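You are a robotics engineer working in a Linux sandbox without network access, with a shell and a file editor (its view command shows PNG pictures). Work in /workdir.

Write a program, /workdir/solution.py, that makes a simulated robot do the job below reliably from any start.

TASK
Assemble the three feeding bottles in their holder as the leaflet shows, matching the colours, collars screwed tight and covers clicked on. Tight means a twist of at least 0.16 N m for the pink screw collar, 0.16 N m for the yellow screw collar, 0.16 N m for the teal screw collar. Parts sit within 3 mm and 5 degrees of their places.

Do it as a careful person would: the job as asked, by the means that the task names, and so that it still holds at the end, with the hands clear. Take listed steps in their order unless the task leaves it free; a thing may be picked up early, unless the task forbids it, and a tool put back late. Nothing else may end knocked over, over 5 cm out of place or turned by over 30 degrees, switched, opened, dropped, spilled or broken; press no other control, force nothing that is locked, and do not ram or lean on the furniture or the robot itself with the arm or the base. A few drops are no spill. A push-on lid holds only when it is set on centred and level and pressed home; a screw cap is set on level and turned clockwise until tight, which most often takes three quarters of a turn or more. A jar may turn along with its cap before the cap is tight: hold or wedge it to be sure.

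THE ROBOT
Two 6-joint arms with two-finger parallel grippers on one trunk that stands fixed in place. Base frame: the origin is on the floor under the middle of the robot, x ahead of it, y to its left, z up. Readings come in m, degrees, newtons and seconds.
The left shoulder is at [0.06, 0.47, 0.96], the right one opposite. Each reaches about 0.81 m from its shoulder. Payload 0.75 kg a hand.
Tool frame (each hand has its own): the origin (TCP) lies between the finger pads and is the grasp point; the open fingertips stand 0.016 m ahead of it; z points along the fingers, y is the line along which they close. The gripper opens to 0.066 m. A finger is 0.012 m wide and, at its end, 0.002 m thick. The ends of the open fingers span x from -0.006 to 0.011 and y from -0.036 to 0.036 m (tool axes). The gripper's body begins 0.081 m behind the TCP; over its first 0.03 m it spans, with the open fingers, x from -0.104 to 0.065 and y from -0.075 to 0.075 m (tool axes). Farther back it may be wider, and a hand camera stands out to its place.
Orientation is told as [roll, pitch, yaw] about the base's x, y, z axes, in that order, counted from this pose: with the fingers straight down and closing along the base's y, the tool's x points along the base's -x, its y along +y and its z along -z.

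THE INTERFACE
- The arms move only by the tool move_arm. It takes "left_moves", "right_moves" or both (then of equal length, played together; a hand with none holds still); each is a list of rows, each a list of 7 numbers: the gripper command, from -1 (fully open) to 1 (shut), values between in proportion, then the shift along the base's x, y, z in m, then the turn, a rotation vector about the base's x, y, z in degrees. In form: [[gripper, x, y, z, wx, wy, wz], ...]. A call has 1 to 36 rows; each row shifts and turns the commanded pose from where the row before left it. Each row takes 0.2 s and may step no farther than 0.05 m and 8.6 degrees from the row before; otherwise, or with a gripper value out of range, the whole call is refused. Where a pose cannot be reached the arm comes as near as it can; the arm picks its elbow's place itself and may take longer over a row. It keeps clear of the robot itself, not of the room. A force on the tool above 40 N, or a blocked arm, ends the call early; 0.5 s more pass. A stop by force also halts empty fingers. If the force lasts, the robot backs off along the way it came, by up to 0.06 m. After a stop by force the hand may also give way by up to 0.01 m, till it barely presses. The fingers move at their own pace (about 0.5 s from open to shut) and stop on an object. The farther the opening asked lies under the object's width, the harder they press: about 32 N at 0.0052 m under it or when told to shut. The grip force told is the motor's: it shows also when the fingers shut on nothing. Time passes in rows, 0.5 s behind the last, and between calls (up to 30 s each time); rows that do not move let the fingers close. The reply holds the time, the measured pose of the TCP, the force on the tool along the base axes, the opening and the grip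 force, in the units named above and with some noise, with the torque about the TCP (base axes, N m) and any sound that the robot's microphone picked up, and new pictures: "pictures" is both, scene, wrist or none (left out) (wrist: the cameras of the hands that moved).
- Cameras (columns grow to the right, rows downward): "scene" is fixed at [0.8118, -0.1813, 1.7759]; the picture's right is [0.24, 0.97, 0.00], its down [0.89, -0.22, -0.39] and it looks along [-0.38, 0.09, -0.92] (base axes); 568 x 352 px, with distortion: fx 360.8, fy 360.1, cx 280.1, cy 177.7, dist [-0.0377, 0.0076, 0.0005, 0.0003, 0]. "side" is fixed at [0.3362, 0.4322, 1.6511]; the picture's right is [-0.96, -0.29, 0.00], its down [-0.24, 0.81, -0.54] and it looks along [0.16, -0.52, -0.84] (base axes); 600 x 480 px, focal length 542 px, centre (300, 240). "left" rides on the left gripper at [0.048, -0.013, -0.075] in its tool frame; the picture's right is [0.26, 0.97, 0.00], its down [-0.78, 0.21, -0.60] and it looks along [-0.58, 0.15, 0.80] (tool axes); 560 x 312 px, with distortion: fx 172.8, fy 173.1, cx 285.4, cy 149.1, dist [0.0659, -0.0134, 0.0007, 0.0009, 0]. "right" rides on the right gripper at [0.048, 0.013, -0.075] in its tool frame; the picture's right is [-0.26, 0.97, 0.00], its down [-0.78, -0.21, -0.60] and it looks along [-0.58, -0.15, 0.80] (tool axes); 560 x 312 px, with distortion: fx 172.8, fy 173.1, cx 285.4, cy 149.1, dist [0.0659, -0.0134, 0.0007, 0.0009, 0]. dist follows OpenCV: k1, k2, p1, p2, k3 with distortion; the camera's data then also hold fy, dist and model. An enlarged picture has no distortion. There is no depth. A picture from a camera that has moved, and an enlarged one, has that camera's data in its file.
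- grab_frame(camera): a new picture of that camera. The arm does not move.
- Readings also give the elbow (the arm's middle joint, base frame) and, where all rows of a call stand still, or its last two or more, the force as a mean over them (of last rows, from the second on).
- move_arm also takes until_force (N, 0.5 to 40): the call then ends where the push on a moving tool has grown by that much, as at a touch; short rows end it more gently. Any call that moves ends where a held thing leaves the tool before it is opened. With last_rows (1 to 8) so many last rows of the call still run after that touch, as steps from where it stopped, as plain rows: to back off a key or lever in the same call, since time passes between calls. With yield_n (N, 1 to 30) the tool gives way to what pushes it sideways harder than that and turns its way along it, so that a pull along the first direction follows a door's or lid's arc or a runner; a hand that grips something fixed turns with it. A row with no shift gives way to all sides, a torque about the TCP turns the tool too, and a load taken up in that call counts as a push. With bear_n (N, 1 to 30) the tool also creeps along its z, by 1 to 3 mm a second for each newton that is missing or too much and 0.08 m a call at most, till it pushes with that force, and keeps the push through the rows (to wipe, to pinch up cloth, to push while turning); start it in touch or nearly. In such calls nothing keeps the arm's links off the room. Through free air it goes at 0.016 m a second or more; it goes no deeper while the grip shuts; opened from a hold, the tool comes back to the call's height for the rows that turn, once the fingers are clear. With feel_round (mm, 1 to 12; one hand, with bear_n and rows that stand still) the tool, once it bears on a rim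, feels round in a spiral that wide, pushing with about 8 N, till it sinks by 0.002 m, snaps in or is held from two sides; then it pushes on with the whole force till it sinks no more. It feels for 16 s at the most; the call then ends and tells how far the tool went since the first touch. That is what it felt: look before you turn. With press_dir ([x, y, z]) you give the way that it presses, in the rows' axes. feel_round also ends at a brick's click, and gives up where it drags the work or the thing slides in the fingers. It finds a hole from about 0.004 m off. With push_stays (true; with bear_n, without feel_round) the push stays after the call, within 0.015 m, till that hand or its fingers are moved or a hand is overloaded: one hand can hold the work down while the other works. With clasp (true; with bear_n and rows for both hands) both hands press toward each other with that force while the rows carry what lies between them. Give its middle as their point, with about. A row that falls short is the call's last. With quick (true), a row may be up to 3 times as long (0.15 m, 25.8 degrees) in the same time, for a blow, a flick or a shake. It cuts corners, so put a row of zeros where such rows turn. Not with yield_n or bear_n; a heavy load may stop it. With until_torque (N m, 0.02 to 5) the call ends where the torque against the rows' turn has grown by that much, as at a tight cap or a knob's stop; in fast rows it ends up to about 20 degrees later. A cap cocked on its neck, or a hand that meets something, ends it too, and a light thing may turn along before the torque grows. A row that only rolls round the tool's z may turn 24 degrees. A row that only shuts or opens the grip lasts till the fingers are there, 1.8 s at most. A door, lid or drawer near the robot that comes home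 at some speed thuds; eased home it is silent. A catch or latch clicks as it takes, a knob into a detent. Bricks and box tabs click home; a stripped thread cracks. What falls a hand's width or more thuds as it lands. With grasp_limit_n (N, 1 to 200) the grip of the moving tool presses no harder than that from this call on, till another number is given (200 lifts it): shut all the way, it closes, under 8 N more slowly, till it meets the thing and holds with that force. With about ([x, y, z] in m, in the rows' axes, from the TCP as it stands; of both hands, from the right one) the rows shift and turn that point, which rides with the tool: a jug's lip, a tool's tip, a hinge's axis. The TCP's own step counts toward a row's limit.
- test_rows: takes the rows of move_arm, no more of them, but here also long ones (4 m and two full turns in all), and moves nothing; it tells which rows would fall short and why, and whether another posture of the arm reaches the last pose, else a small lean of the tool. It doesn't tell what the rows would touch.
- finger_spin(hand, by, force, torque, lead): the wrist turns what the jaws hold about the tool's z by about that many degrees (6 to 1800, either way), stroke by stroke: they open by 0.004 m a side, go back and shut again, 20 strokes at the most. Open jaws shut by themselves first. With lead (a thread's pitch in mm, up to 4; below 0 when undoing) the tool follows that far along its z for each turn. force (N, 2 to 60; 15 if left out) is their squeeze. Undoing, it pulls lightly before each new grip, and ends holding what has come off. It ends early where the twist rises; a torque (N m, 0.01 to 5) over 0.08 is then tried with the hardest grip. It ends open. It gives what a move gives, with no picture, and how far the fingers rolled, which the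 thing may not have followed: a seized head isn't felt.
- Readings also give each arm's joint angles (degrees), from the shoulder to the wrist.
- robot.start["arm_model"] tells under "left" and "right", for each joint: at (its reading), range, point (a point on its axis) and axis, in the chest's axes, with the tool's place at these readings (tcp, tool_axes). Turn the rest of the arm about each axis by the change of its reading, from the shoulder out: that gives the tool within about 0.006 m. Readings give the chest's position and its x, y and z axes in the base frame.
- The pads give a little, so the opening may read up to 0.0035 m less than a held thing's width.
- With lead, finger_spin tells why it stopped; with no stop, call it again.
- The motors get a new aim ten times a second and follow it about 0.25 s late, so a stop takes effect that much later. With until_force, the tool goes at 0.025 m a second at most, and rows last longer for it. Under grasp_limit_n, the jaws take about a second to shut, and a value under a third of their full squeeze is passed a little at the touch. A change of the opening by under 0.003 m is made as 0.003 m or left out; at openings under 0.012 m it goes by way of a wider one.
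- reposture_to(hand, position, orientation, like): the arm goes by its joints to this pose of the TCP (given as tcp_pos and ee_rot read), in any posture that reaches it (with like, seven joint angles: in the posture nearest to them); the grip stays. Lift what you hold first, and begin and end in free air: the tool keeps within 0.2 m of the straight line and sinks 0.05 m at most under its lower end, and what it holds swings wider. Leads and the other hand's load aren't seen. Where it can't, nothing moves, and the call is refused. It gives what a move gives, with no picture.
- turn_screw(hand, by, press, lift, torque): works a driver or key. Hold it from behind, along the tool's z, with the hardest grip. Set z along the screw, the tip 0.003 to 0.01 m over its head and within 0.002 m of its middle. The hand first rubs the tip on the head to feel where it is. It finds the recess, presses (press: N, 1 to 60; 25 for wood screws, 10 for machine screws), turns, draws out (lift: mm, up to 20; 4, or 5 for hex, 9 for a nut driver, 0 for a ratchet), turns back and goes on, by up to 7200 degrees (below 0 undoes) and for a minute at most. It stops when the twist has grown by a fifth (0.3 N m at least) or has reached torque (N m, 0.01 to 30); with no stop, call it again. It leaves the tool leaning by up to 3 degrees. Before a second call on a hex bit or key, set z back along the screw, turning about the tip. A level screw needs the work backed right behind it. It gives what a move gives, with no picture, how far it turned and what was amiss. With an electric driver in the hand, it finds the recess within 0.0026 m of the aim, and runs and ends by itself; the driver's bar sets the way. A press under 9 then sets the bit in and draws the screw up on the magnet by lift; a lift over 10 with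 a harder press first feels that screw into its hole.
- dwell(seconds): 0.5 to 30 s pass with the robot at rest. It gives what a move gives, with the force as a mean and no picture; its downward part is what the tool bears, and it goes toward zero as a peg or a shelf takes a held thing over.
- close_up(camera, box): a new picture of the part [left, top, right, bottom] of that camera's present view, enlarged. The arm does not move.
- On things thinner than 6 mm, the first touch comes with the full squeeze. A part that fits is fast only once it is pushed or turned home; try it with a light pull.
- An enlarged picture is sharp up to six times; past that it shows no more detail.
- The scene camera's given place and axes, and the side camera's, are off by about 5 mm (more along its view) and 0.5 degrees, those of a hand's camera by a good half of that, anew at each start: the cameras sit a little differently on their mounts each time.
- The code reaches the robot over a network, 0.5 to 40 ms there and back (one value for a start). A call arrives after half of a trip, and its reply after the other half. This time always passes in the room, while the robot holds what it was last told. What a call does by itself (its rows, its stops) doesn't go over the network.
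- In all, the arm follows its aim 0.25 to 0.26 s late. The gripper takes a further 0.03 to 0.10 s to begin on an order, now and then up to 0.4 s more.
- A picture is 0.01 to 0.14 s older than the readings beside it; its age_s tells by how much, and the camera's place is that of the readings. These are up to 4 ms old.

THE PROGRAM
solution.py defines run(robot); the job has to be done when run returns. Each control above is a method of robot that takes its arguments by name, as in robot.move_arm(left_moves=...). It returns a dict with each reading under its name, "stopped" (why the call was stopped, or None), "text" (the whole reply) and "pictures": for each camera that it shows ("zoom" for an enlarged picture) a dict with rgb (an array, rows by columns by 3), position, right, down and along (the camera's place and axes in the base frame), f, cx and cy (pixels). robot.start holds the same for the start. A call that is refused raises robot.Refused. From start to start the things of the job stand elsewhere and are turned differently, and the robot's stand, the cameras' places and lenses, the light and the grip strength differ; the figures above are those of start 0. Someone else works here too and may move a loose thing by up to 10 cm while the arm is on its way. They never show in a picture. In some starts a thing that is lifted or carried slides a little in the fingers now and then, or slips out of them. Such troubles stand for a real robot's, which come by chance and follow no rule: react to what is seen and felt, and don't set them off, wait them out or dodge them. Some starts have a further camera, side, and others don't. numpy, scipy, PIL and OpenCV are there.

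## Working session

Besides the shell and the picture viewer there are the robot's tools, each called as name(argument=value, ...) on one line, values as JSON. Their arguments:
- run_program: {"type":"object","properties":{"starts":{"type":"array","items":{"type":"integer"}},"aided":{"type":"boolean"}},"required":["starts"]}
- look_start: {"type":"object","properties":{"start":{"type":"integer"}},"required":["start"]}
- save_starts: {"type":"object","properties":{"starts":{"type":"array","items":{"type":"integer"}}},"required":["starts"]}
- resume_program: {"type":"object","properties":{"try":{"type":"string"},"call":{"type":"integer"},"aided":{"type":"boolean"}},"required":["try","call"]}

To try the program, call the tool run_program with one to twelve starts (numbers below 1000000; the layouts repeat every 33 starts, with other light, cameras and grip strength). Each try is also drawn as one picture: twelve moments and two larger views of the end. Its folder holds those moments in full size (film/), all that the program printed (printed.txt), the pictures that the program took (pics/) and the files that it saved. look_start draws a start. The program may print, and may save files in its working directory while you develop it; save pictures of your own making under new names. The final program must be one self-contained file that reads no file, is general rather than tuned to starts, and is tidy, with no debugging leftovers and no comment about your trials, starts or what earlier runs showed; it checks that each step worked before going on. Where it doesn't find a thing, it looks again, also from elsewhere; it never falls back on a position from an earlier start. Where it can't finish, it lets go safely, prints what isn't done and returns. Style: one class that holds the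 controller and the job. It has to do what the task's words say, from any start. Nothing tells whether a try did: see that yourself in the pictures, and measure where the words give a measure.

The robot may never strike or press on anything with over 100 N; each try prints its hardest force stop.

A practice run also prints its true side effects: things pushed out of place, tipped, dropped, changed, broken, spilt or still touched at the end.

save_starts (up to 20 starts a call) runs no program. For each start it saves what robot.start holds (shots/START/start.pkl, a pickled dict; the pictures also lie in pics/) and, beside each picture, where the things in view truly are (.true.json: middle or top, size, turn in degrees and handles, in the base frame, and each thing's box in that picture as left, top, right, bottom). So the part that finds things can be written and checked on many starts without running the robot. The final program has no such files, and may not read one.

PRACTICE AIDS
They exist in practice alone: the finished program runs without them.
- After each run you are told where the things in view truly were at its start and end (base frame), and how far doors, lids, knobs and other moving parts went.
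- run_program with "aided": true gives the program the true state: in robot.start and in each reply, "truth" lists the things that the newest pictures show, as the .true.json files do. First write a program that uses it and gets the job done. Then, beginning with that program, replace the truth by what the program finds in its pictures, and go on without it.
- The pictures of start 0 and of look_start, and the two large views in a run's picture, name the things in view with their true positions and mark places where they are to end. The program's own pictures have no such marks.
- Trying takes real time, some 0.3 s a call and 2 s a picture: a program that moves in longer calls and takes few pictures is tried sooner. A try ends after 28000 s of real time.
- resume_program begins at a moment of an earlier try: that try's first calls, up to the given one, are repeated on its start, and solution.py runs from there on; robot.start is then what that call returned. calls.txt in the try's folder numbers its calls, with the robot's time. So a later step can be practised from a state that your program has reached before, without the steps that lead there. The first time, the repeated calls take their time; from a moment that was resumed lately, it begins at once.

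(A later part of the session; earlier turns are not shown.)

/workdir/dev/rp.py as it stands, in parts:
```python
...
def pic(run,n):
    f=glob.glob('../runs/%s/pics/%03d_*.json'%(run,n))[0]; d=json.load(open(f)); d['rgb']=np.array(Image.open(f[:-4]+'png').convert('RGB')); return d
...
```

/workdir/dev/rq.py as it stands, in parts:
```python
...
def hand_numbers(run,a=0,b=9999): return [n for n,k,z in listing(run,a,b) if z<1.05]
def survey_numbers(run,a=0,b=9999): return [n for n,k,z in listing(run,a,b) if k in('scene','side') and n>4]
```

run_program(starts=[1004,1005,1007,1009,1010,1011,1012,1014,1015,1017,1018,1031])

```text
start 1004: the program ran to its end; ended at 1071 s after 883 calls; force stops 0; side effects: none; picture: runs/033_start1004/film.png
truly, at the start (base frame, m): pink feeding bottle middle [0.566, 0.37, 0.765], turned 3.0 degrees; blue vent tube middle [0.371, 0.215, 0.764], turned -56.0 degrees; silicone teat middle [0.363, 0.071, 0.773], turned 65.0 degrees; yellow feeding bottle middle [0.641, 0.23, 0.805], turned 44.0 degrees; blue vent tube middle [0.363, 0.318, 0.783], turned 75.0 degrees; silicone teat middle [0.404, -0.29, 0.773], turned -3.0 degrees; teal feeding bottle middle [0.48, 0.271, 0.805], turned -71.0 degrees; blue vent tube middle [0.498, 0.129, 0.764], turned 54.0 degrees; silicone teat middle [0.345, -0.302, 0.773], turned -62.0 degrees; pink screw collar middle [0.377, -0.405, 0.76], turned -6.0 degrees; pink teat cover middle [0.385, -0.227, 0.776], turned 167.0 degrees; yellow screw collar middle [0.488, -0.362, 0.763], turned 156.0 degrees; yellow teat cover middle [0.573, -0.307, 0.776], turned -35.0 degrees; teal screw collar middle [0.623, -0.19, 0.763], turned 0.0 degrees; teal teat cover middle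 [0.391, -0.098, 0.776], turned 104.0 degrees; bottle holder middle [0.51, -0.045, 0.768], turned -90.0 degrees
truly, at the end (base frame, m): pink feeding bottle middle [0.509, 0.036, 0.814], turned -95.0 degrees; blue vent tube middle [0.508, -0.123, 0.834], turned 16.0 degrees; silicone teat middle [0.508, 0.036, 0.891], turned 41.0 degrees; yellow feeding bottle middle [0.509, -0.044, 0.814], turned -103.0 degrees; blue vent tube middle [0.509, -0.044, 0.834], turned -103.0 degrees; silicone teat middle [0.509, -0.044, 0.891], turned -178.0 degrees; teal feeding bottle middle [0.509, -0.123, 0.814], turned 152.0 degrees; blue vent tube middle [0.508, 0.036, 0.834], turned 40.0 degrees; silicone teat middle [0.508, -0.123, 0.891], turned -54.0 degrees; pink screw collar middle [0.509, 0.036, 0.868], turned 86.0 degrees; pink teat cover middle [0.509, 0.036, 0.897], turned -113.0 degrees; yellow screw collar middle [0.509, -0.044, 0.868], turned 167.0 degrees; yellow teat cover middle [0.509, -0.044, 0.897], turned 18.0 degrees; teal screw collar middle [0.509, -0.123, 0.868], turned -38.0 degrees; teal teat cover middle [0.509, -0.123, 0.897], turned 118.0 degrees
Trying again: the cover in the pink place does not sit well
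All three bottles are assembled.

start 1005: the program ran to its end; ended at 1068 s after 819 calls; force stops 0; side effects: none; picture: runs/033_start1005/film.png
truly, at the start (base frame, m): pink feeding bottle middle [0.376, 0.241, 0.805], turned -14.0 degrees; blue vent tube middle [0.389, 0.128, 0.764], turned 8.0 degrees; silicone teat middle [0.375, -0.185, 0.773], turned -150.0 degrees; yellow feeding bottle middle [0.631, 0.185, 0.805], turned -169.0 degrees; blue vent tube middle [0.521, 0.246, 0.764], turned 1.0 degrees; silicone teat middle [0.385, -0.062, 0.773], turned -135.0 degrees; teal feeding bottle middle [0.38, 0.042, 0.805], turned 118.0 degrees; blue vent tube middle [0.595, 0.366, 0.783], turned -81.0 degrees; silicone teat middle [0.362, -0.251, 0.773], turned 89.0 degrees; pink screw collar middle [0.502, -0.258, 0.763], turned -167.0 degrees; pink teat cover middle [0.633, -0.247, 0.776], turned -93.0 degrees; yellow screw collar middle [0.661, -0.326, 0.759], turned 76.0 degrees; yellow teat cover middle [0.582, -0.323, 0.776], turned 20.0 degrees; teal screw collar middle [0.429, -0.286, 0.763], turned -90.0 degrees; teal teat cover middle [0.595, -0.163, 0.776], turned -90.0 degrees; bottle work board middle [0.485, 0.005, 0.767], turned -90.0 degrees
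truly, at the end (base frame, m): pink feeding bottle middle [0.51, 0.086, 0.814], turned -36.0 degrees; blue vent tube middle [0.51, 0.005, 0.834], turned -2.0 degrees; silicone teat middle [0.51, 0.005, 0.891], turned -156.0 degrees; yellow feeding bottle middle [0.51, 0.005, 0.814], turned 133.0 degrees; blue vent tube middle [0.511, 0.086, 0.834], turned -82.0 degrees; silicone teat middle [0.511, 0.086, 0.891], turned -150.0 degrees; teal feeding bottle middle [0.509, -0.075, 0.814], turned 56.0 degrees; blue vent tube middle [0.51, -0.075, 0.834], turned 145.0 degrees; silicone teat middle [0.509, -0.075, 0.891], turned 88.0 degrees; pink screw collar middle [0.51, 0.086, 0.868], turned -152.0 degrees; pink teat cover middle [0.51, 0.086, 0.897], turned -132.0 degrees; yellow screw collar middle [0.51, 0.005, 0.868], turned 25.0 degrees; yellow teat cover middle [0.51, 0.005, 0.897], turned 19.0 degrees; teal screw collar middle [0.509, -0.075, 0.868], turned -47.0 degrees; teal teat cover middle [0.509, -0.075, 0.897], turned -84.0 degrees
All three bottles are assembled.

start 1007: the program ran to its end; ended at 1270 s after 1005 calls; force stops 0; side effects: none; picture: runs/033_start1007/film.png
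truly, at the start (base frame, m): pink feeding bottle middle [0.472, 0.264, 0.805], turned 5.0 degrees; blue vent tube middle [0.613, 0.365, 0.764], turned 56.0 degrees; silicone teat middle [0.33, -0.094, 0.773], turned 28.0 degrees; yellow feeding bottle middle [0.334, 0.221, 0.805], turned 163.0 degrees; blue vent tube middle [0.499, 0.33, 0.764], turned 139.0 degrees; silicone teat middle [0.573, -0.314, 0.767], turned -113.0 degrees; teal feeding bottle middle [0.352, 0.077, 0.805], turned -133.0 degrees; blue vent tube middle [0.629, 0.272, 0.764], turned 178.0 degrees; silicone teat middle [0.393, -0.032, 0.773], turned 169.0 degrees; pink screw collar middle [0.493, -0.293, 0.763], turned -36.0 degrees; pink teat cover middle [0.58, -0.174, 0.776], turned -107.0 degrees; yellow screw collar middle [0.485, -0.159, 0.763], turned 10.0 degrees; yellow teat cover middle [0.366, -0.236, 0.776], turned -67.0 degrees; teal screw collar middle [0.411, -0.139, 0.763], turned -175.0 degrees; teal teat cover middle [0.599, -0.102, 0.776], turned 5.0 degrees; bottle work board middle [0.485, 0.055, 0.767], turned -90.0 degrees
truly, at the end (base frame, m): pink feeding bottle middle [0.509, 0.135, 0.814], turned -77.0 degrees; blue vent tube middle [0.509, 0.055, 0.834], turned 31.0 degrees; silicone teat middle [0.509, 0.134, 0.891], turned 65.0 degrees; yellow feeding bottle middle [0.509, 0.055, 0.814], turned 60.0 degrees; blue vent tube middle [0.508, -0.026, 0.834], turned 39.0 degrees; silicone teat middle [0.508, -0.026, 0.891], turned -28.0 degrees; teal feeding bottle middle [0.509, -0.026, 0.814], turned 174.0 degrees; blue vent tube middle [0.509, 0.134, 0.834], turned 17.0 degrees; silicone teat middle [0.509, 0.054, 0.891], turned 135.0 degrees; pink screw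 collar middle [0.509, 0.135, 0.868], turned 38.0 degrees; pink teat cover middle [0.509, 0.135, 0.897], turned -129.0 degrees; yellow screw collar middle [0.509, 0.055, 0.868], turned -113.0 degrees; yellow teat cover middle [0.509, 0.055, 0.897], turned -138.0 degrees; teal screw collar middle [0.509, -0.026, 0.868], turned 88.0 degrees; teal teat cover middle [0.509, -0.026, 0.897], turned 27.0 degrees
Trying again: stopped in row 4 (left hand): the held thing left the tool; the commanded pose is now the measured one
Trying again: stopped in row 4 (left hand): the held thing left the tool; the commanded pose is now the measured one
Trying again: a collar is not where it was seen
All three bottles are assembled.

start 1009: the program ran to its end; ended at 1030 s after 787 calls; force stops 0; side effects: none; picture: runs/033_start1009/film.png
truly, at the start (base frame, m): pink feeding bottle middle [0.39, 0.295, 0.805], turned -90.0 degrees; blue vent tube middle [0.457, 0.278, 0.764], turned -28.0 degrees; silicone teat middle [0.336, 0.124, 0.773], turned -25.0 degrees; yellow feeding bottle middle [0.592, 0.313, 0.805], turned -107.0 degrees; blue vent tube middle [0.298, 0.316, 0.763], turned 132.0 degrees; silicone teat middle [0.319, -0.191, 0.773], turned -54.0 degrees; teal feeding bottle middle [0.391, 0.404, 0.805], turned 0.0 degrees; blue vent tube middle [0.473, 0.414, 0.758], turned -8.0 degrees; silicone teat middle [0.416, -0.224, 0.773], turned 105.0 degrees; pink screw collar middle [0.47, -0.311, 0.759], turned -166.0 degrees; pink teat cover middle [0.545, -0.19, 0.776], turned -90.0 degrees; yellow screw collar middle [0.46, -0.113, 0.763], turned -90.0 degrees; yellow teat cover middle [0.544, -0.117, 0.776], turned 91.0 degrees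; teal screw collar middle [0.301, -0.092, 0.763], turned 149.0 degrees; teal teat cover middle [0.331, 0.023, 0.776], turned -79.0 degrees; bottle holder middle [0.46, 0.055, 0.768], turned -90.0 degrees
truly, at the end (base frame, m): pink feeding bottle middle [0.46, 0.136, 0.814], turned 125.0 degrees; blue vent tube middle [0.46, 0.137, 0.834], turned 15.0 degrees; silicone teat middle [0.46, 0.137, 0.891], turned -112.0 degrees; yellow feeding bottle middle [0.46, 0.056, 0.814], turned 173.0 degrees; blue vent tube middle [0.459, -0.024, 0.834], turned 10.0 degrees; silicone teat middle [0.459, -0.024, 0.891], turned -125.0 degrees; teal feeding bottle middle [0.459, -0.024, 0.814], turned -16.0 degrees; blue vent tube middle [0.46, 0.057, 0.834], turned 60.0 degrees; silicone teat middle [0.46, 0.057, 0.891], turned 61.0 degrees; pink screw collar middle [0.46, 0.136, 0.868], turned -136.0 degrees; pink teat cover middle [0.46, 0.136, 0.897], turned -114.0 degrees; yellow screw collar middle [0.46, 0.056, 0.868], turned -156.0 degrees; yellow teat cover middle [0.46, 0.056, 0.897], turned 89.0 degrees; teal screw collar middle [0.459, -0.024, 0.868], turned 141.0 degrees; teal teat cover middle [0.459, -0.024, 0.897], turned -109.0 degrees
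All three bottles are assembled.

start 1010: the program ran to its end; ended at 1282 s after 1061 calls; force stops 0; side effects: none; picture: runs/033_start1010/film.png
truly, at the start (base frame, m): pink feeding bottle middle [0.496, 0.424, 0.765], turned 0.0 degrees; blue vent tube middle [0.653, 0.34, 0.783], turned 112.0 degrees; silicone teat middle [0.332, -0.22, 0.773], turned 156.0 degrees; yellow feeding bottle middle [0.479, 0.168, 0.805], turned -3.0 degrees; blue vent tube middle [0.482, 0.27, 0.764], turned 104.0 degrees; silicone teat middle [0.525, -0.278, 0.773], turned 35.0 degrees; teal feeding bottle middle [0.385, 0.092, 0.805], turned -16.0 degrees; blue vent tube middle [0.619, 0.154, 0.764], turned 147.0 degrees; silicone teat middle [0.343, -0.067, 0.773], turned -43.0 degrees; pink screw collar middle [0.4, -0.313, 0.763], turned 71.0 degrees; pink teat cover middle [0.595, -0.24, 0.776], turned -90.0 degrees; yellow screw collar middle [0.346, 0.007, 0.763], turned 35.0 degrees; yellow teat cover middle [0.659, -0.357, 0.769], turned -80.0 degrees; teal screw collar middle [0.34, -0.145, 0.763], turned -63.0 degrees; teal teat cover middle [0.62, -0.167, 0.776], turned -134.0 degrees; bottle holder middle [0.51, 0.005, 0.768], turned -90.0 degrees
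truly, at the end (base frame, m): pink feeding bottle middle [0.509, 0.086, 0.814], turned -120.0 degrees; blue vent tube middle [0.509, -0.075, 0.834], turned -8.0 degrees; silicone teat middle [0.509, -0.075, 0.891], turned -154.0 degrees; yellow feeding bottle middle [0.51, 0.006, 0.814], turned -48.0 degrees; blue vent tube middle [0.51, 0.006, 0.834], turned 85.0 degrees; silicone teat middle [0.51, 0.006, 0.891], turned -27.0 degrees; teal feeding bottle middle [0.509, -0.075, 0.814], turned -56.0 degrees; blue vent tube middle [0.509, 0.086, 0.834], turned 126.0 degrees; silicone teat middle [0.509, 0.085, 0.891], turned -50.0 degrees; pink screw collar middle [0.509, 0.086, 0.868], turned -74.0 degrees; pink teat cover middle [0.509, 0.086, 0.897], turned -13.0 degrees; yellow screw collar middle [0.51, 0.006, 0.868], turned -1.0 degrees; yellow teat cover middle [0.51, 0.006, 0.897], turned -54.0 degrees; teal screw collar middle [0.509, -0.075, 0.868], turned -159.0 degrees; teal teat cover middle [0.509, -0.075, 0.897], turned -107.0 degrees
Trying again: the teat has swung round in the fingers
Trying again: the teat has swung round in the fingers
Trying again: a teat is not where it was seen
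Trying again: stopped in row 1 (right hand): the held thing left the tool; the commanded pose is now the measured one
All three bottles are assembled.

start 1011: the program ran to its end; ended at 1040 s after 794 calls; force stops 0; side effects: none; picture: runs/033_start1011/film.png
truly, at the start (base frame, m): pink feeding bottle middle [0.296, 0.08, 0.805], turned 16.0 degrees; blue vent tube middle [0.478, 0.365, 0.783], turned 117.0 degrees; silicone teat middle [0.306, -0.001, 0.773], turned 64.0 degrees; yellow feeding bottle middle [0.326, 0.208, 0.805], turned 48.0 degrees; blue vent tube middle [0.321, 0.286, 0.764], turned -137.0 degrees; silicone teat middle [0.473, -0.206, 0.773], turned -25.0 degrees; teal feeding bottle middle [0.387, 0.435, 0.765], turned -2.0 degrees; blue vent tube middle [0.46, 0.308, 0.764], turned -84.0 degrees; silicone teat middle [0.284, -0.243, 0.773], turned -4.0 degrees; pink screw collar middle [0.468, -0.34, 0.763], turned 49.0 degrees; pink teat cover middle [0.316, -0.325, 0.776], turned -161.0 degrees; yellow screw collar middle [0.326, -0.107, 0.763], turned -113.0 degrees; yellow teat cover middle [0.545, -0.317, 0.776], turned -90.0 degrees; teal screw collar middle [0.391, -0.335, 0.763], turned 90.0 degrees; teal teat cover middle [0.577, -0.227, 0.776], turned -162.0 degrees; bottle work board middle [0.435, 0.005, 0.767], turned -90.0 degrees
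truly, at the end (base frame, m): pink feeding bottle middle [0.459, 0.086, 0.814], turned 41.0 degrees; blue vent tube middle [0.459, -0.074, 0.834], turned 125.0 degrees; silicone teat middle [0.459, 0.086, 0.891], turned 77.0 degrees; yellow feeding bottle middle [0.459, 0.006, 0.814], turned 64.0 degrees; blue vent tube middle [0.459, 0.086, 0.834], turned -83.0 degrees; silicone teat middle [0.458, 0.007, 0.891], turned -108.0 degrees; teal feeding bottle middle [0.459, -0.074, 0.814], turned -126.0 degrees; blue vent tube middle [0.458, 0.007, 0.834], turned 86.0 degrees; silicone teat middle [0.459, -0.074, 0.891], turned -100.0 degrees; pink screw collar middle [0.459, 0.086, 0.868], turned -38.0 degrees; pink teat cover middle [0.459, 0.086, 0.897], turned 160.0 degrees; yellow screw collar middle [0.459, 0.006, 0.868], turned -124.0 degrees; yellow teat cover middle [0.459, 0.006, 0.897], turned -86.0 degrees; teal screw collar middle [0.459, -0.074, 0.868], turned 179.0 degrees; teal teat cover middle [0.459, -0.074, 0.897], turned -146.0 degrees
Trying again: the teat in the teal place does not sit well
All three bottles are assembled.

start 1012: the program ran to its end; ended at 1057 s after 817 calls; force stops 0; side effects: none; picture: runs/033_start1012/film.png
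truly, at the start (base frame, m): pink feeding bottle middle [0.301, 0.107, 0.805], turned 47.0 degrees; blue vent tube middle [0.613, 0.181, 0.752], turned -164.0 degrees; silicone teat middle [0.322, -0.106, 0.773], turned 161.0 degrees; yellow feeding bottle middle [0.39, 0.065, 0.805], turned -90.0 degrees; blue vent tube middle [0.456, 0.101, 0.764], turned 114.0 degrees; silicone teat middle [0.301, -0.177, 0.773], turned 122.0 degrees; teal feeding bottle middle [0.389, 0.196, 0.805], turned -22.0 degrees; blue vent tube middle [0.316, -0.036, 0.764], turned 0.0 degrees; silicone teat middle [0.419, -0.431, 0.773], turned 105.0 degrees; pink screw collar middle [0.302, -0.402, 0.763], turned 149.0 degrees; pink teat cover middle [0.312, -0.281, 0.776], turned -171.0 degrees; yellow screw collar middle [0.46, -0.263, 0.763], turned -90.0 degrees; yellow teat cover middle [0.474, -0.574, 0.763], turned 161.0 degrees; teal screw collar middle [0.612, -0.385, 0.758], turned -154.0 degrees; teal teat cover middle [0.545, -0.263, 0.776], turned -90.0 degrees; bottle work board middle [0.435, -0.095, 0.767], turned -90.0 degrees
truly, at the end (base frame, m): pink feeding bottle middle [0.459, -0.014, 0.814], turned 36.0 degrees; blue vent tube middle [0.459, -0.014, 0.834], turned -31.0 degrees; silicone teat middle [0.459, -0.014, 0.891], turned -142.0 degrees; yellow feeding bottle middle [0.459, -0.095, 0.814], turned -103.0 degrees; blue vent tube middle [0.459, -0.095, 0.834], turned 179.0 degrees; silicone teat middle [0.459, -0.175, 0.891], turned -24.0 degrees; teal feeding bottle middle [0.458, -0.175, 0.814], turned 40.0 degrees; blue vent tube middle [0.459, -0.175, 0.834], turned 39.0 degrees; silicone teat middle [0.459, -0.095, 0.891], turned 130.0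 degrees; pink screw collar middle [0.459, -0.014, 0.868], turned -91.0 degrees; pink teat cover middle [0.459, -0.014, 0.897], turned -69.0 degrees; yellow screw collar middle [0.459, -0.095, 0.868], turned -158.0 degrees; yellow teat cover middle [0.459, -0.095, 0.897], turned 162.0 degrees; teal screw collar middle [0.458, -0.175, 0.868], turned 179.0 degrees; teal teat cover middle [0.458, -0.175, 0.897], turned -150.0 degrees
Trying again: stopped in row 4 (left hand): the held thing left the tool; the commanded pose is now the measured one
All three bottles are assembled.

start 1014: the program ran to its end; ended at 1038 s after 781 calls; force stops 0; side effects: none; picture: runs/033_start1014/film.png
truly, at the start (base frame, m): pink feeding bottle middle [0.282, 0.154, 0.805], turned -168.0 degrees; blue vent tube middle [0.289, 0.009, 0.757], turned 90.0 degrees; silicone teat middle [0.334, -0.271, 0.773], turned -148.0 degrees; yellow feeding bottle middle [0.49, 0.16, 0.805], turned 145.0 degrees; blue vent tube middle [0.459, 0.261, 0.783], turned -141.0 degrees; silicone teat middle [0.283, -0.425, 0.773], turned 117.0 degrees; teal feeding bottle middle [0.368, 0.329, 0.765], turned -2.0 degrees; blue vent tube middle [0.385, 0.083, 0.764], turned -42.0 degrees; silicone teat middle [0.3, -0.36, 0.773], turned -138.0 degrees; pink screw collar middle [0.316, -0.11, 0.763], turned 160.0 degrees; pink teat cover middle [0.508, -0.344, 0.776], turned -85.0 degrees; yellow screw collar middle [0.427, -0.332, 0.763], turned -123.0 degrees; yellow teat cover middle [0.404, -0.412, 0.776], turned 93.0 degrees; teal screw collar middle [0.583, -0.411, 0.763], turned 127.0 degrees; teal teat cover middle [0.58, -0.26, 0.776], turned 170.0 degrees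; bottle holder middle [0.46, -0.095, 0.768], turned -90.0 degrees
truly, at the end (base frame, m): pink feeding bottle middle [0.46, -0.015, 0.814], turned 106.0 degrees; blue vent tube middle [0.46, -0.015, 0.834], turned -151.0 degrees; silicone teat middle [0.459, -0.015, 0.891], turned 124.0 degrees; yellow feeding bottle middle [0.459, -0.095, 0.814], turned 37.0 degrees; blue vent tube middle [0.459, -0.096, 0.834], turned 127.0 degrees; teal feeding bottle middle [0.459, -0.175, 0.814], turned 125.0 degrees; blue vent tube middle [0.46, -0.176, 0.834], turned 51.0 degrees; silicone teat middle [0.459, -0.096, 0.891], turned 164.0 degrees; pink screw collar middle [0.46, -0.015, 0.868], turned 171.0 degrees; pink teat cover middle [0.46, -0.015, 0.897], turned -17.0 degrees; yellow screw collar middle [0.459, -0.095, 0.868], turned 178.0 degrees; yellow teat cover middle [0.459, -0.095, 0.897], turned 47.0 degrees; teal screw collar middle [0.459, -0.175, 0.868], turned 160.0 degrees; teal teat cover middle [0.459, -0.175, 0.897], turned -175.0 degrees
All three bottles are assembled.

start 1015: the program ran to its end; ended at 1057 s after 827 calls; force stops 0; side effects: none; picture: runs/033_start1015/film.png
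truly, at the start (base frame, m): pink feeding bottle middle [0.466, 0.487, 0.765], turned 179.0 degrees; blue vent tube middle [0.59, 0.339, 0.764], turned -3.0 degrees; silicone teat middle [0.29, 0.154, 0.773], turned 163.0 degrees; yellow feeding bottle middle [0.37, 0.357, 0.805], turned -123.0 degrees; blue vent tube middle [0.494, 0.273, 0.764], turned 7.0 degrees; silicone teat middle [0.298, -0.003, 0.773], turned -57.0 degrees; teal feeding bottle middle [0.47, 0.399, 0.805], turned -75.0 degrees; blue vent tube middle [0.322, 0.264, 0.764], turned 25.0 degrees; silicone teat middle [0.316, -0.254, 0.773], turned 143.0 degrees; pink screw collar middle [0.286, -0.13, 0.763], turned -146.0 degrees; pink teat cover middle [0.368, -0.174, 0.776], turned 51.0 degrees; yellow screw collar middle [0.476, -0.248, 0.763], turned 97.0 degrees; yellow teat cover middle [0.578, -0.279, 0.776], turned 5.0 degrees; teal screw collar middle [0.564, -0.18, 0.763], turned 168.0 degrees; teal teat cover middle [0.539, -0.094, 0.776], turned -2.0 degrees; bottle holder middle [0.46, 0.055, 0.768], turned -90.0 degrees
truly, at the end (base frame, m): pink feeding bottle middle [0.459, 0.136, 0.814], turned 60.0 degrees; blue vent tube middle [0.459, 0.056, 0.834], turned 86.0 degrees; silicone teat middle [0.459, 0.056, 0.891], turned 86.0 degrees; yellow feeding bottle middle [0.459, 0.056, 0.814], turned -117.0 degrees; blue vent tube middle [0.459, 0.136, 0.834], turned -120.0 degrees; silicone teat middle [0.459, 0.136, 0.891], turned 14.0 degrees; teal feeding bottle middle [0.459, -0.025, 0.814], turned -169.0 degrees; blue vent tube middle [0.458, -0.025, 0.834], turned -80.0 degrees; silicone teat middle [0.458, -0.025, 0.891], turned 12.0 degrees; pink screw collar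 middle [0.459, 0.136, 0.868], turned -157.0 degrees; pink teat cover middle [0.459, 0.136, 0.897], turned 51.0 degrees; yellow screw collar middle [0.459, 0.056, 0.868], turned 43.0 degrees; yellow teat cover middle [0.459, 0.056, 0.897], turned -31.0 degrees; teal screw collar middle [0.459, -0.025, 0.868], turned 82.0 degrees; teal teat cover middle [0.459, -0.025, 0.897], turned -31.0 degrees
All three bottles are assembled.

start 1017: the program ran to its end; ended at 1157 s after 912 calls; force stops 0; side effects: none; picture: runs/033_start1017/film.png
truly, at the start (base frame, m): pink feeding bottle middle [0.42, 0.349, 0.805], turned -61.0 degrees; blue vent tube middle [0.522, 0.278, 0.764], turned -16.0 degrees; silicone teat middle [0.393, -0.145, 0.773], turned 71.0 degrees; yellow feeding bottle middle [0.38, 0.199, 0.805], turned -113.0 degrees; blue vent tube middle [0.647, 0.284, 0.758], turned -34.0 degrees; silicone teat middle [0.352, 0.043, 0.773], turned 108.0 degrees; teal feeding bottle middle [0.605, 0.354, 0.805], turned 23.0 degrees; blue vent tube middle [0.456, 0.221, 0.764], turned 170.0 degrees; silicone teat middle [0.342, -0.241, 0.773], turned 69.0 degrees; pink screw collar middle [0.398, -0.36, 0.759], turned 8.0 degrees; pink teat cover middle [0.521, -0.319, 0.776], turned 24.0 degrees; yellow screw collar middle [0.51, -0.163, 0.763], turned -90.0 degrees; yellow teat cover middle [0.595, -0.317, 0.776], turned -90.0 degrees; teal screw collar middle [0.462, -0.239, 0.763], turned 62.0 degrees; teal teat cover middle [0.619, -0.17, 0.776], turned -84.0 degrees; bottle work board middle [0.485, 0.005, 0.767], turned -90.0 degrees
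truly, at the end (base frame, m): pink feeding bottle middle [0.509, 0.086, 0.814], turned 167.0 degrees; blue vent tube middle [0.508, 0.006, 0.834], turned 78.0 degrees; silicone teat middle [0.509, 0.006, 0.891], turned 13.0 degrees; yellow feeding bottle middle [0.509, 0.006, 0.814], turned -103.0 degrees; blue vent tube middle [0.509, 0.086, 0.834], turned -66.0 degrees; silicone teat middle [0.509, 0.086, 0.891], turned 68.0 degrees; teal feeding bottle middle [0.508, -0.074, 0.814], turned -168.0 degrees; blue vent tube middle [0.509, -0.074, 0.834], turned -65.0 degrees; silicone teat middle [0.509, -0.074, 0.891], turned -56.0 degrees; pink screw collar middle [0.509, 0.086, 0.868], turned 49.0 degrees; pink teat cover middle [0.509, 0.086, 0.897], turned 114.0 degrees; yellow screw collar middle [0.509, 0.006, 0.868], turned 169.0 degrees; yellow teat cover middle [0.509, 0.006, 0.897], turned -7.0 degrees; teal screw collar middle [0.508, -0.074, 0.868], turned 36.0 degrees; teal teat cover middle [0.508, -0.074, 0.897], turned -33.0 degrees
Trying again: stopped in row 4 (left hand): the held thing left the tool; the commanded pose is now the measured one
All three bottles are assembled.

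start 1018: the program ran to its end; ended at 1234 s after 978 calls; force stops 0; side effects: none; picture: runs/033_start1018/film.png
truly, at the start (base frame, m): pink feeding bottle middle [0.357, 0.023, 0.805], turned -32.0 degrees; blue vent tube middle [0.334, 0.284, 0.76], turned 124.0 degrees; silicone teat middle [0.437, -0.135, 0.773], turned 104.0 degrees; yellow feeding bottle middle [0.41, 0.25, 0.805], turned -77.0 degrees; blue vent tube middle [0.426, 0.356, 0.764], turned 82.0 degrees; silicone teat middle [0.345, -0.287, 0.773], turned 47.0 degrees; teal feeding bottle middle [0.725, 0.34, 0.765], turned -90.0 degrees; blue vent tube middle [0.554, 0.355, 0.764], turned 166.0 degrees; silicone teat middle [0.698, -0.247, 0.751], turned -20.0 degrees; pink screw collar middle [0.561, -0.277, 0.763], turned 128.0 degrees; pink teat cover middle [0.595, -0.19, 0.776], turned -90.0 degrees; yellow screw collar middle [0.424, -0.268, 0.763], turned 131.0 degrees; yellow teat cover middle [0.343, -0.205, 0.776], turned -92.0 degrees; teal screw collar middle [0.531, -0.152, 0.763], turned -173.0 degrees; teal teat cover middle [0.595, -0.113, 0.776], turned -90.0 degrees; bottle work board middle [0.485, 0.055, 0.767], turned -90.0 degrees
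truly, at the end (base frame, m): pink feeding bottle middle [0.51, 0.135, 0.814], turned -105.0 degrees; blue vent tube middle [0.508, -0.025, 0.834], turned -6.0 degrees; silicone teat middle [0.51, 0.134, 0.891], turned 76.0 degrees; yellow feeding bottle middle [0.51, 0.056, 0.814], turned 172.0 degrees; blue vent tube middle [0.51, 0.135, 0.834], turned 30.0 degrees; silicone teat middle [0.509, 0.056, 0.891], turned -75.0 degrees; teal feeding bottle middle [0.508, -0.024, 0.814], turned -73.0 degrees; blue vent tube middle [0.509, 0.056, 0.834], turned 36.0 degrees; silicone teat middle [0.508, -0.025, 0.891], turned 177.0 degrees; pink screw collar middle [0.51, 0.135, 0.868], turned 92.0 degrees; pink teat cover middle [0.51, 0.135, 0.897], turned -88.0 degrees; yellow screw collar middle [0.51, 0.056, 0.868], turned 3.0 degrees; yellow teat cover middle [0.51, 0.056, 0.897], turned -175.0 degrees; teal screw collar middle [0.508, -0.024, 0.868], turned 161.0 degrees; teal teat cover middle [0.508, -0.024, 0.897], turned -82.0 degrees
Trying again: stopped in row 27 (left hand): the held thing left the tool; the commanded pose is now the measured one
Trying again: the teat has swung round in the fingers
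All three bottles are assembled.

start 1031: the program ran to its end; ended at 1169 s after 953 calls; force stops 0; side effects: none; picture: runs/033_start1031/film.png
truly, at the start (base frame, m): pink feeding bottle middle [0.49, 0.123, 0.805], turned -72.0 degrees; blue vent tube middle [0.374, 0.247, 0.764], turned -96.0 degrees; silicone teat middle [0.337, -0.267, 0.773], turned -149.0 degrees; yellow feeding bottle middle [0.362, 0.152, 0.805], turned -144.0 degrees; blue vent tube middle [0.514, 0.234, 0.764], turned -99.0 degrees; silicone teat middle [0.424, -0.2, 0.773], turned -150.0 degrees; teal feeding bottle middle [0.386, -0.021, 0.805], turned -16.0 degrees; blue vent tube middle [0.654, 0.254, 0.783], turned 33.0 degrees; silicone teat middle [0.627, -0.394, 0.773], turned -126.0 degrees; pink screw collar middle [0.51, -0.367, 0.763], turned -90.0 degrees; pink teat cover middle [0.595, -0.29, 0.776], turned -90.0 degrees; yellow screw collar middle [0.599, -0.208, 0.763], turned -140.0 degrees; yellow teat cover middle [0.425, -0.275, 0.776], turned 134.0 degrees; teal screw collar middle [0.531, -0.297, 0.763], turned 100.0 degrees; teal teat cover middle [0.349, -0.35, 0.776], turned 99.0 degrees; bottle work board middle [0.485, -0.045, 0.767], turned -90.0 degrees
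truly, at the end (base frame, m): pink feeding bottle middle [0.509, 0.037, 0.814], turned -127.0 degrees; blue vent tube middle [0.509, 0.037, 0.834], turned 96.0 degrees; silicone teat middle [0.51, -0.044, 0.891], turned 100.0 degrees; yellow feeding bottle middle [0.51, -0.043, 0.814], turned 108.0 degrees; blue vent tube middle [0.51, -0.043, 0.834], turned -15.0 degrees; silicone teat middle [0.509, -0.123, 0.891], turned -137.0 degrees; teal feeding bottle middle [0.509, -0.124, 0.814], turned -57.0 degrees; blue vent tube middle [0.509, -0.123, 0.834], turned -31.0 degrees; silicone teat middle [0.509, 0.037, 0.891], turned -81.0 degrees; pink screw collar middle [0.509, 0.037, 0.868], turned 176.0 degrees; pink teat cover middle [0.509, 0.037, 0.897], turned -37.0 degrees; yellow screw collar middle [0.51, -0.043, 0.868], turned 143.0 degrees; yellow teat cover middle [0.51, -0.043, 0.897], turned 103.0 degrees; teal screw collar middle [0.509, -0.124, 0.868], turned 63.0 degrees; teal teat cover middle [0.509, -0.124, 0.897], turned 39.0 degrees
Trying again: stopped in row 4 (right hand): the held thing left the tool; the commanded pose is now the measured one
Trying again: no teat is to be seen within reach
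All three bottles are assembled.
```

```bash
cd /workdir/dev; cmp ../solution.py solution_032.py && cmp ../solution.py ../runs/033_start1004/solution.py && echo same; python - <<'E'
import cv2,glob,numpy as np
ims=[]
for d in sorted(glob.glob('../runs/033_start*')):
    f=sorted(glob.glob(d+'/film/*'))[-1]; i=cv2.resize(cv2.imread(f),(640,400))
    cv2.putText(i,d[-4:],(8,28),0,.9,(0,255,255),2); ims.append(i)
cv2.imwrite('v/ends033.png',np.vstack([np.hstack(ims[k:k+3]) for k in range(0,12,3)]))
E
python -c "
from rq import *
S=survey_numbers('033_start1014',5,3000); print(S); print(hand_numbers('033_start1014',S[-2],3000))"
```

```text
same
[5, 47, 145, 253, 339, 711]
[353, 355, 360, 362, 365, 371, 374, 376, 381, 390, 400, 411, 421, 431, 441, 451, 455, 479, 482, 485, 487, 489, 494, 496, 498, 500, 503, 505, 510, 520, 530, 541, 551, 562, 572, 576, 595, 598, 600, 607, 609, 611, 613, 616, 618, 622, 631, 640, 648, 658, 669, 680, 684, 705, 725, 727, 732, 734, 736, 742, 745, 749, 756, 758, 765, 767, 769, 777, 780, 784, 792, 794, 800, 802, 804, 815, 818, 822]
```

View /workdir/dev/v/ends033.png

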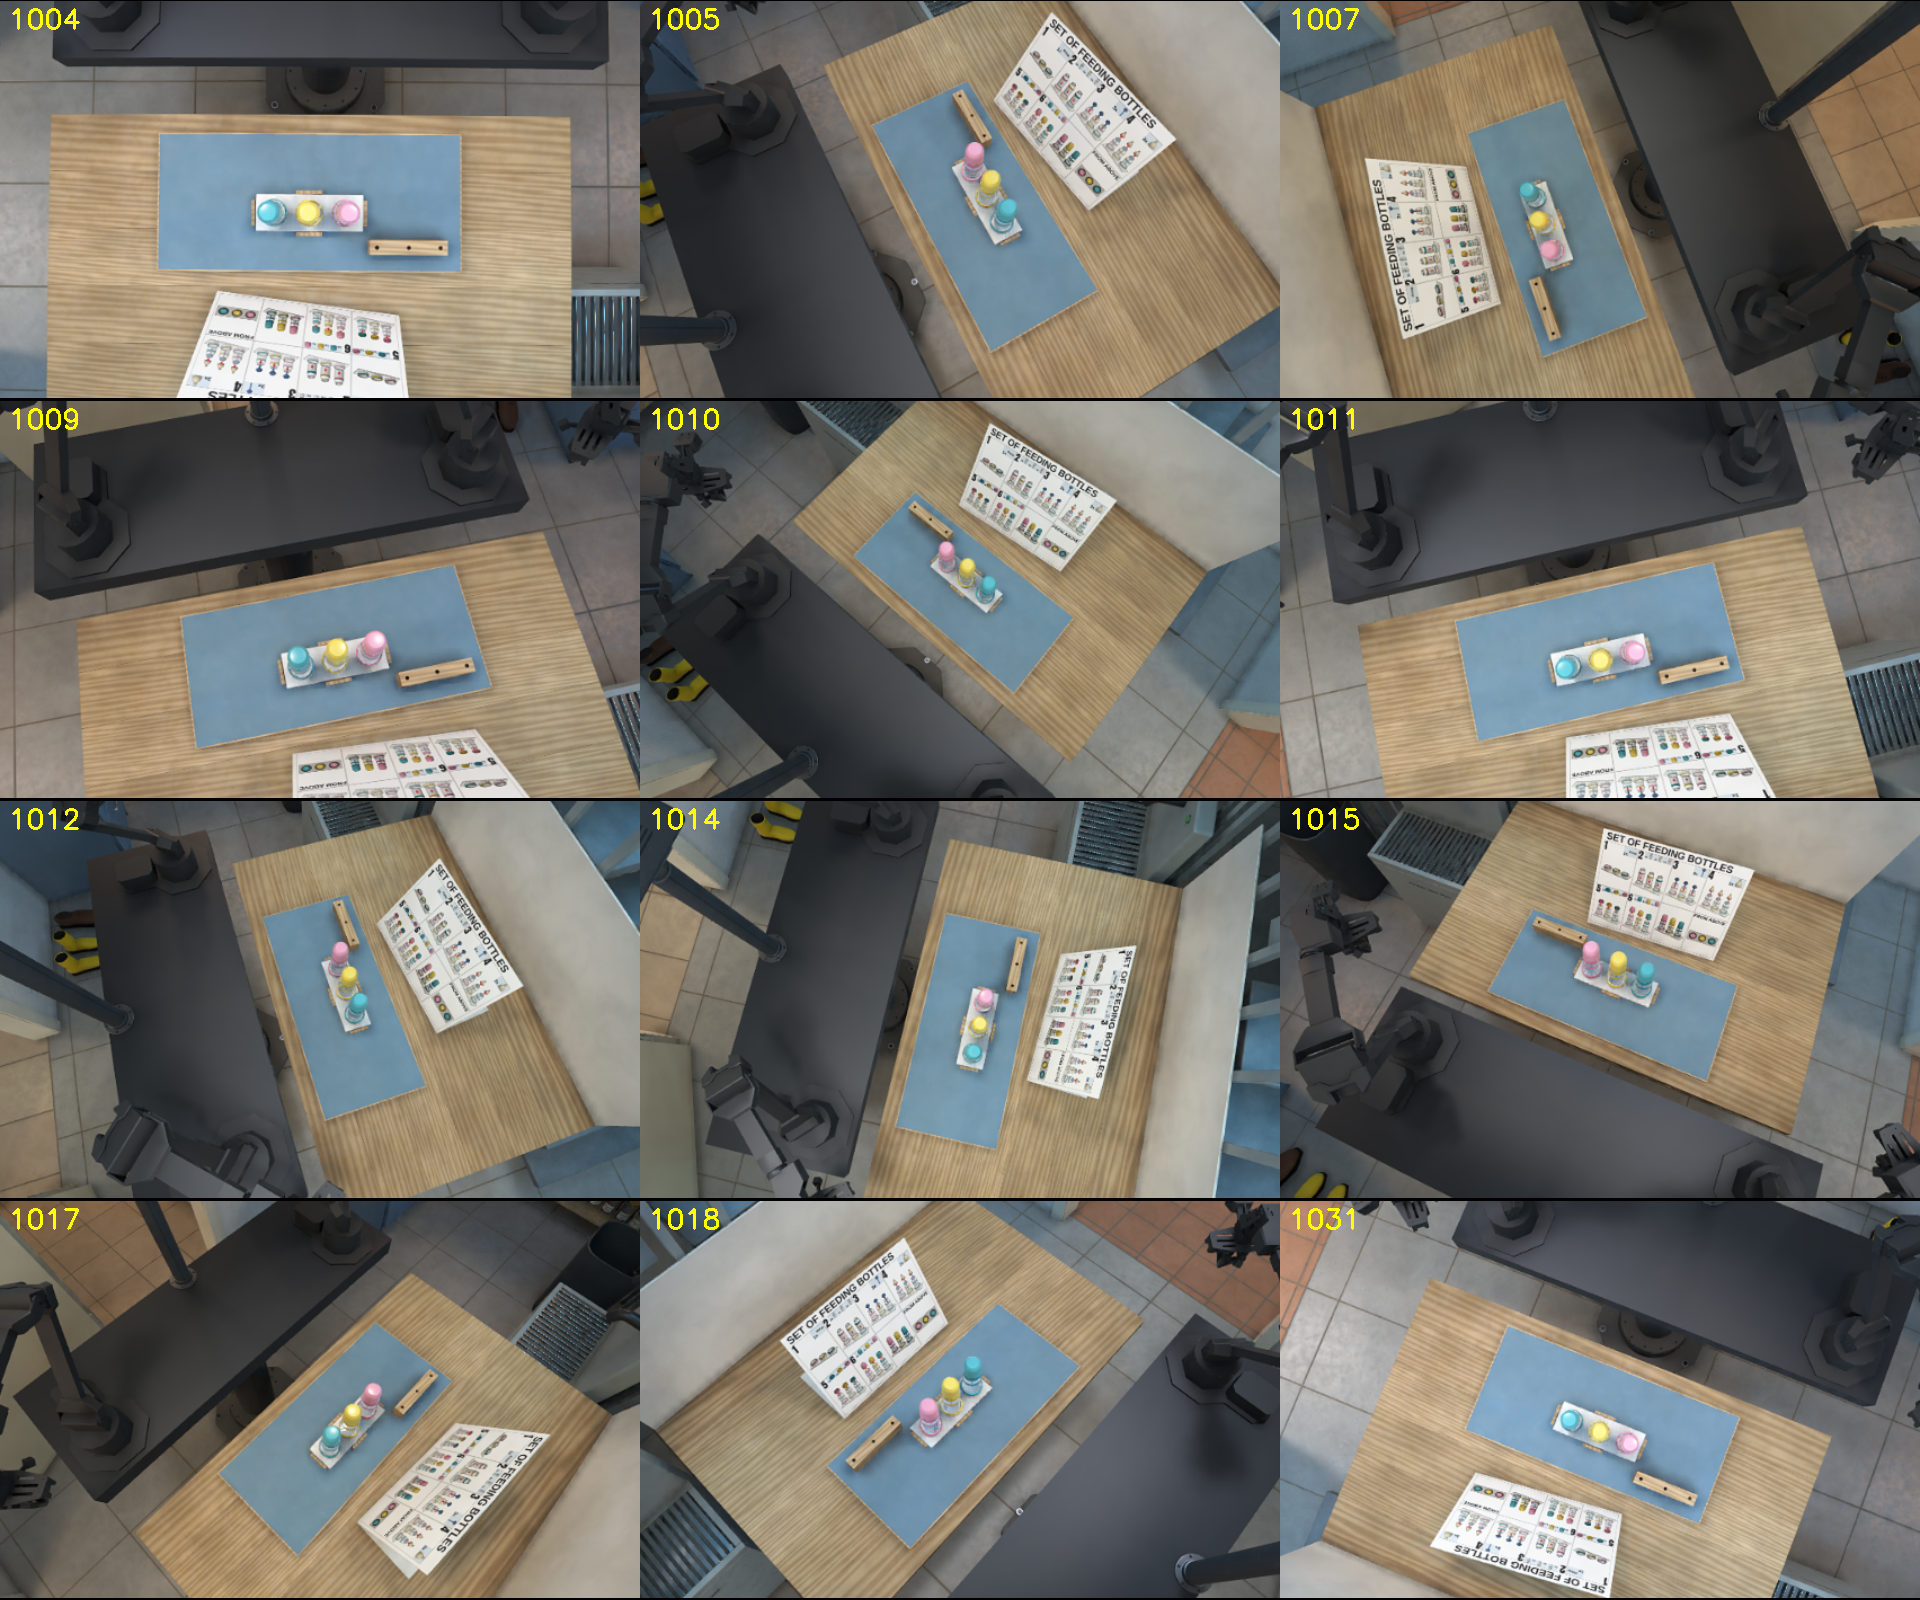

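```bash
cd /workdir/dev; python - <<'E'
from rq import *
def tile(run,n):
    i=cv2.resize(pic(run,n)['rgb'][...,::-1].copy(),(320,180)); cv2.putText(i,'%s #%d'%(run[-4:],n),(4,18),0,.6,(0,255,255),2); return i
rows=[[tile('033_start1014',n) for n in (802,804,815,818,822)]]
for s in (1007,1010,1012,1017,1018,1031):
    run='033_start%d'%s; S=survey_numbers(run,5,3000); H=hand_numbers(run,5,3000); print(s,S)
    rows.append([tile(run,max(h for h in H if h<n)) for n in S[2:]])
w=6; flat=[]
for r in rows:
    r+= [r[0]*0]*(-len(r)%w); flat+=r
cv2.imwrite('v/m.png',np.vstack([np.hstack(flat[k:k+w]) for k in range(0,len(flat),w)]))
E
```

```text
1007 [5, 47, 150, 245, 273, 331, 419, 730, 869]
1010 [5, 47, 142, 251, 336, 402, 466, 502, 562, 983]
1012 [5, 47, 85, 172, 275, 364, 746]
1017 [5, 47, 144, 217, 277, 376, 824]
1018 [5, 47, 123, 166, 246, 391, 447, 897]
1031 [5, 48, 139, 229, 316, 356, 370, 463, 854]
```

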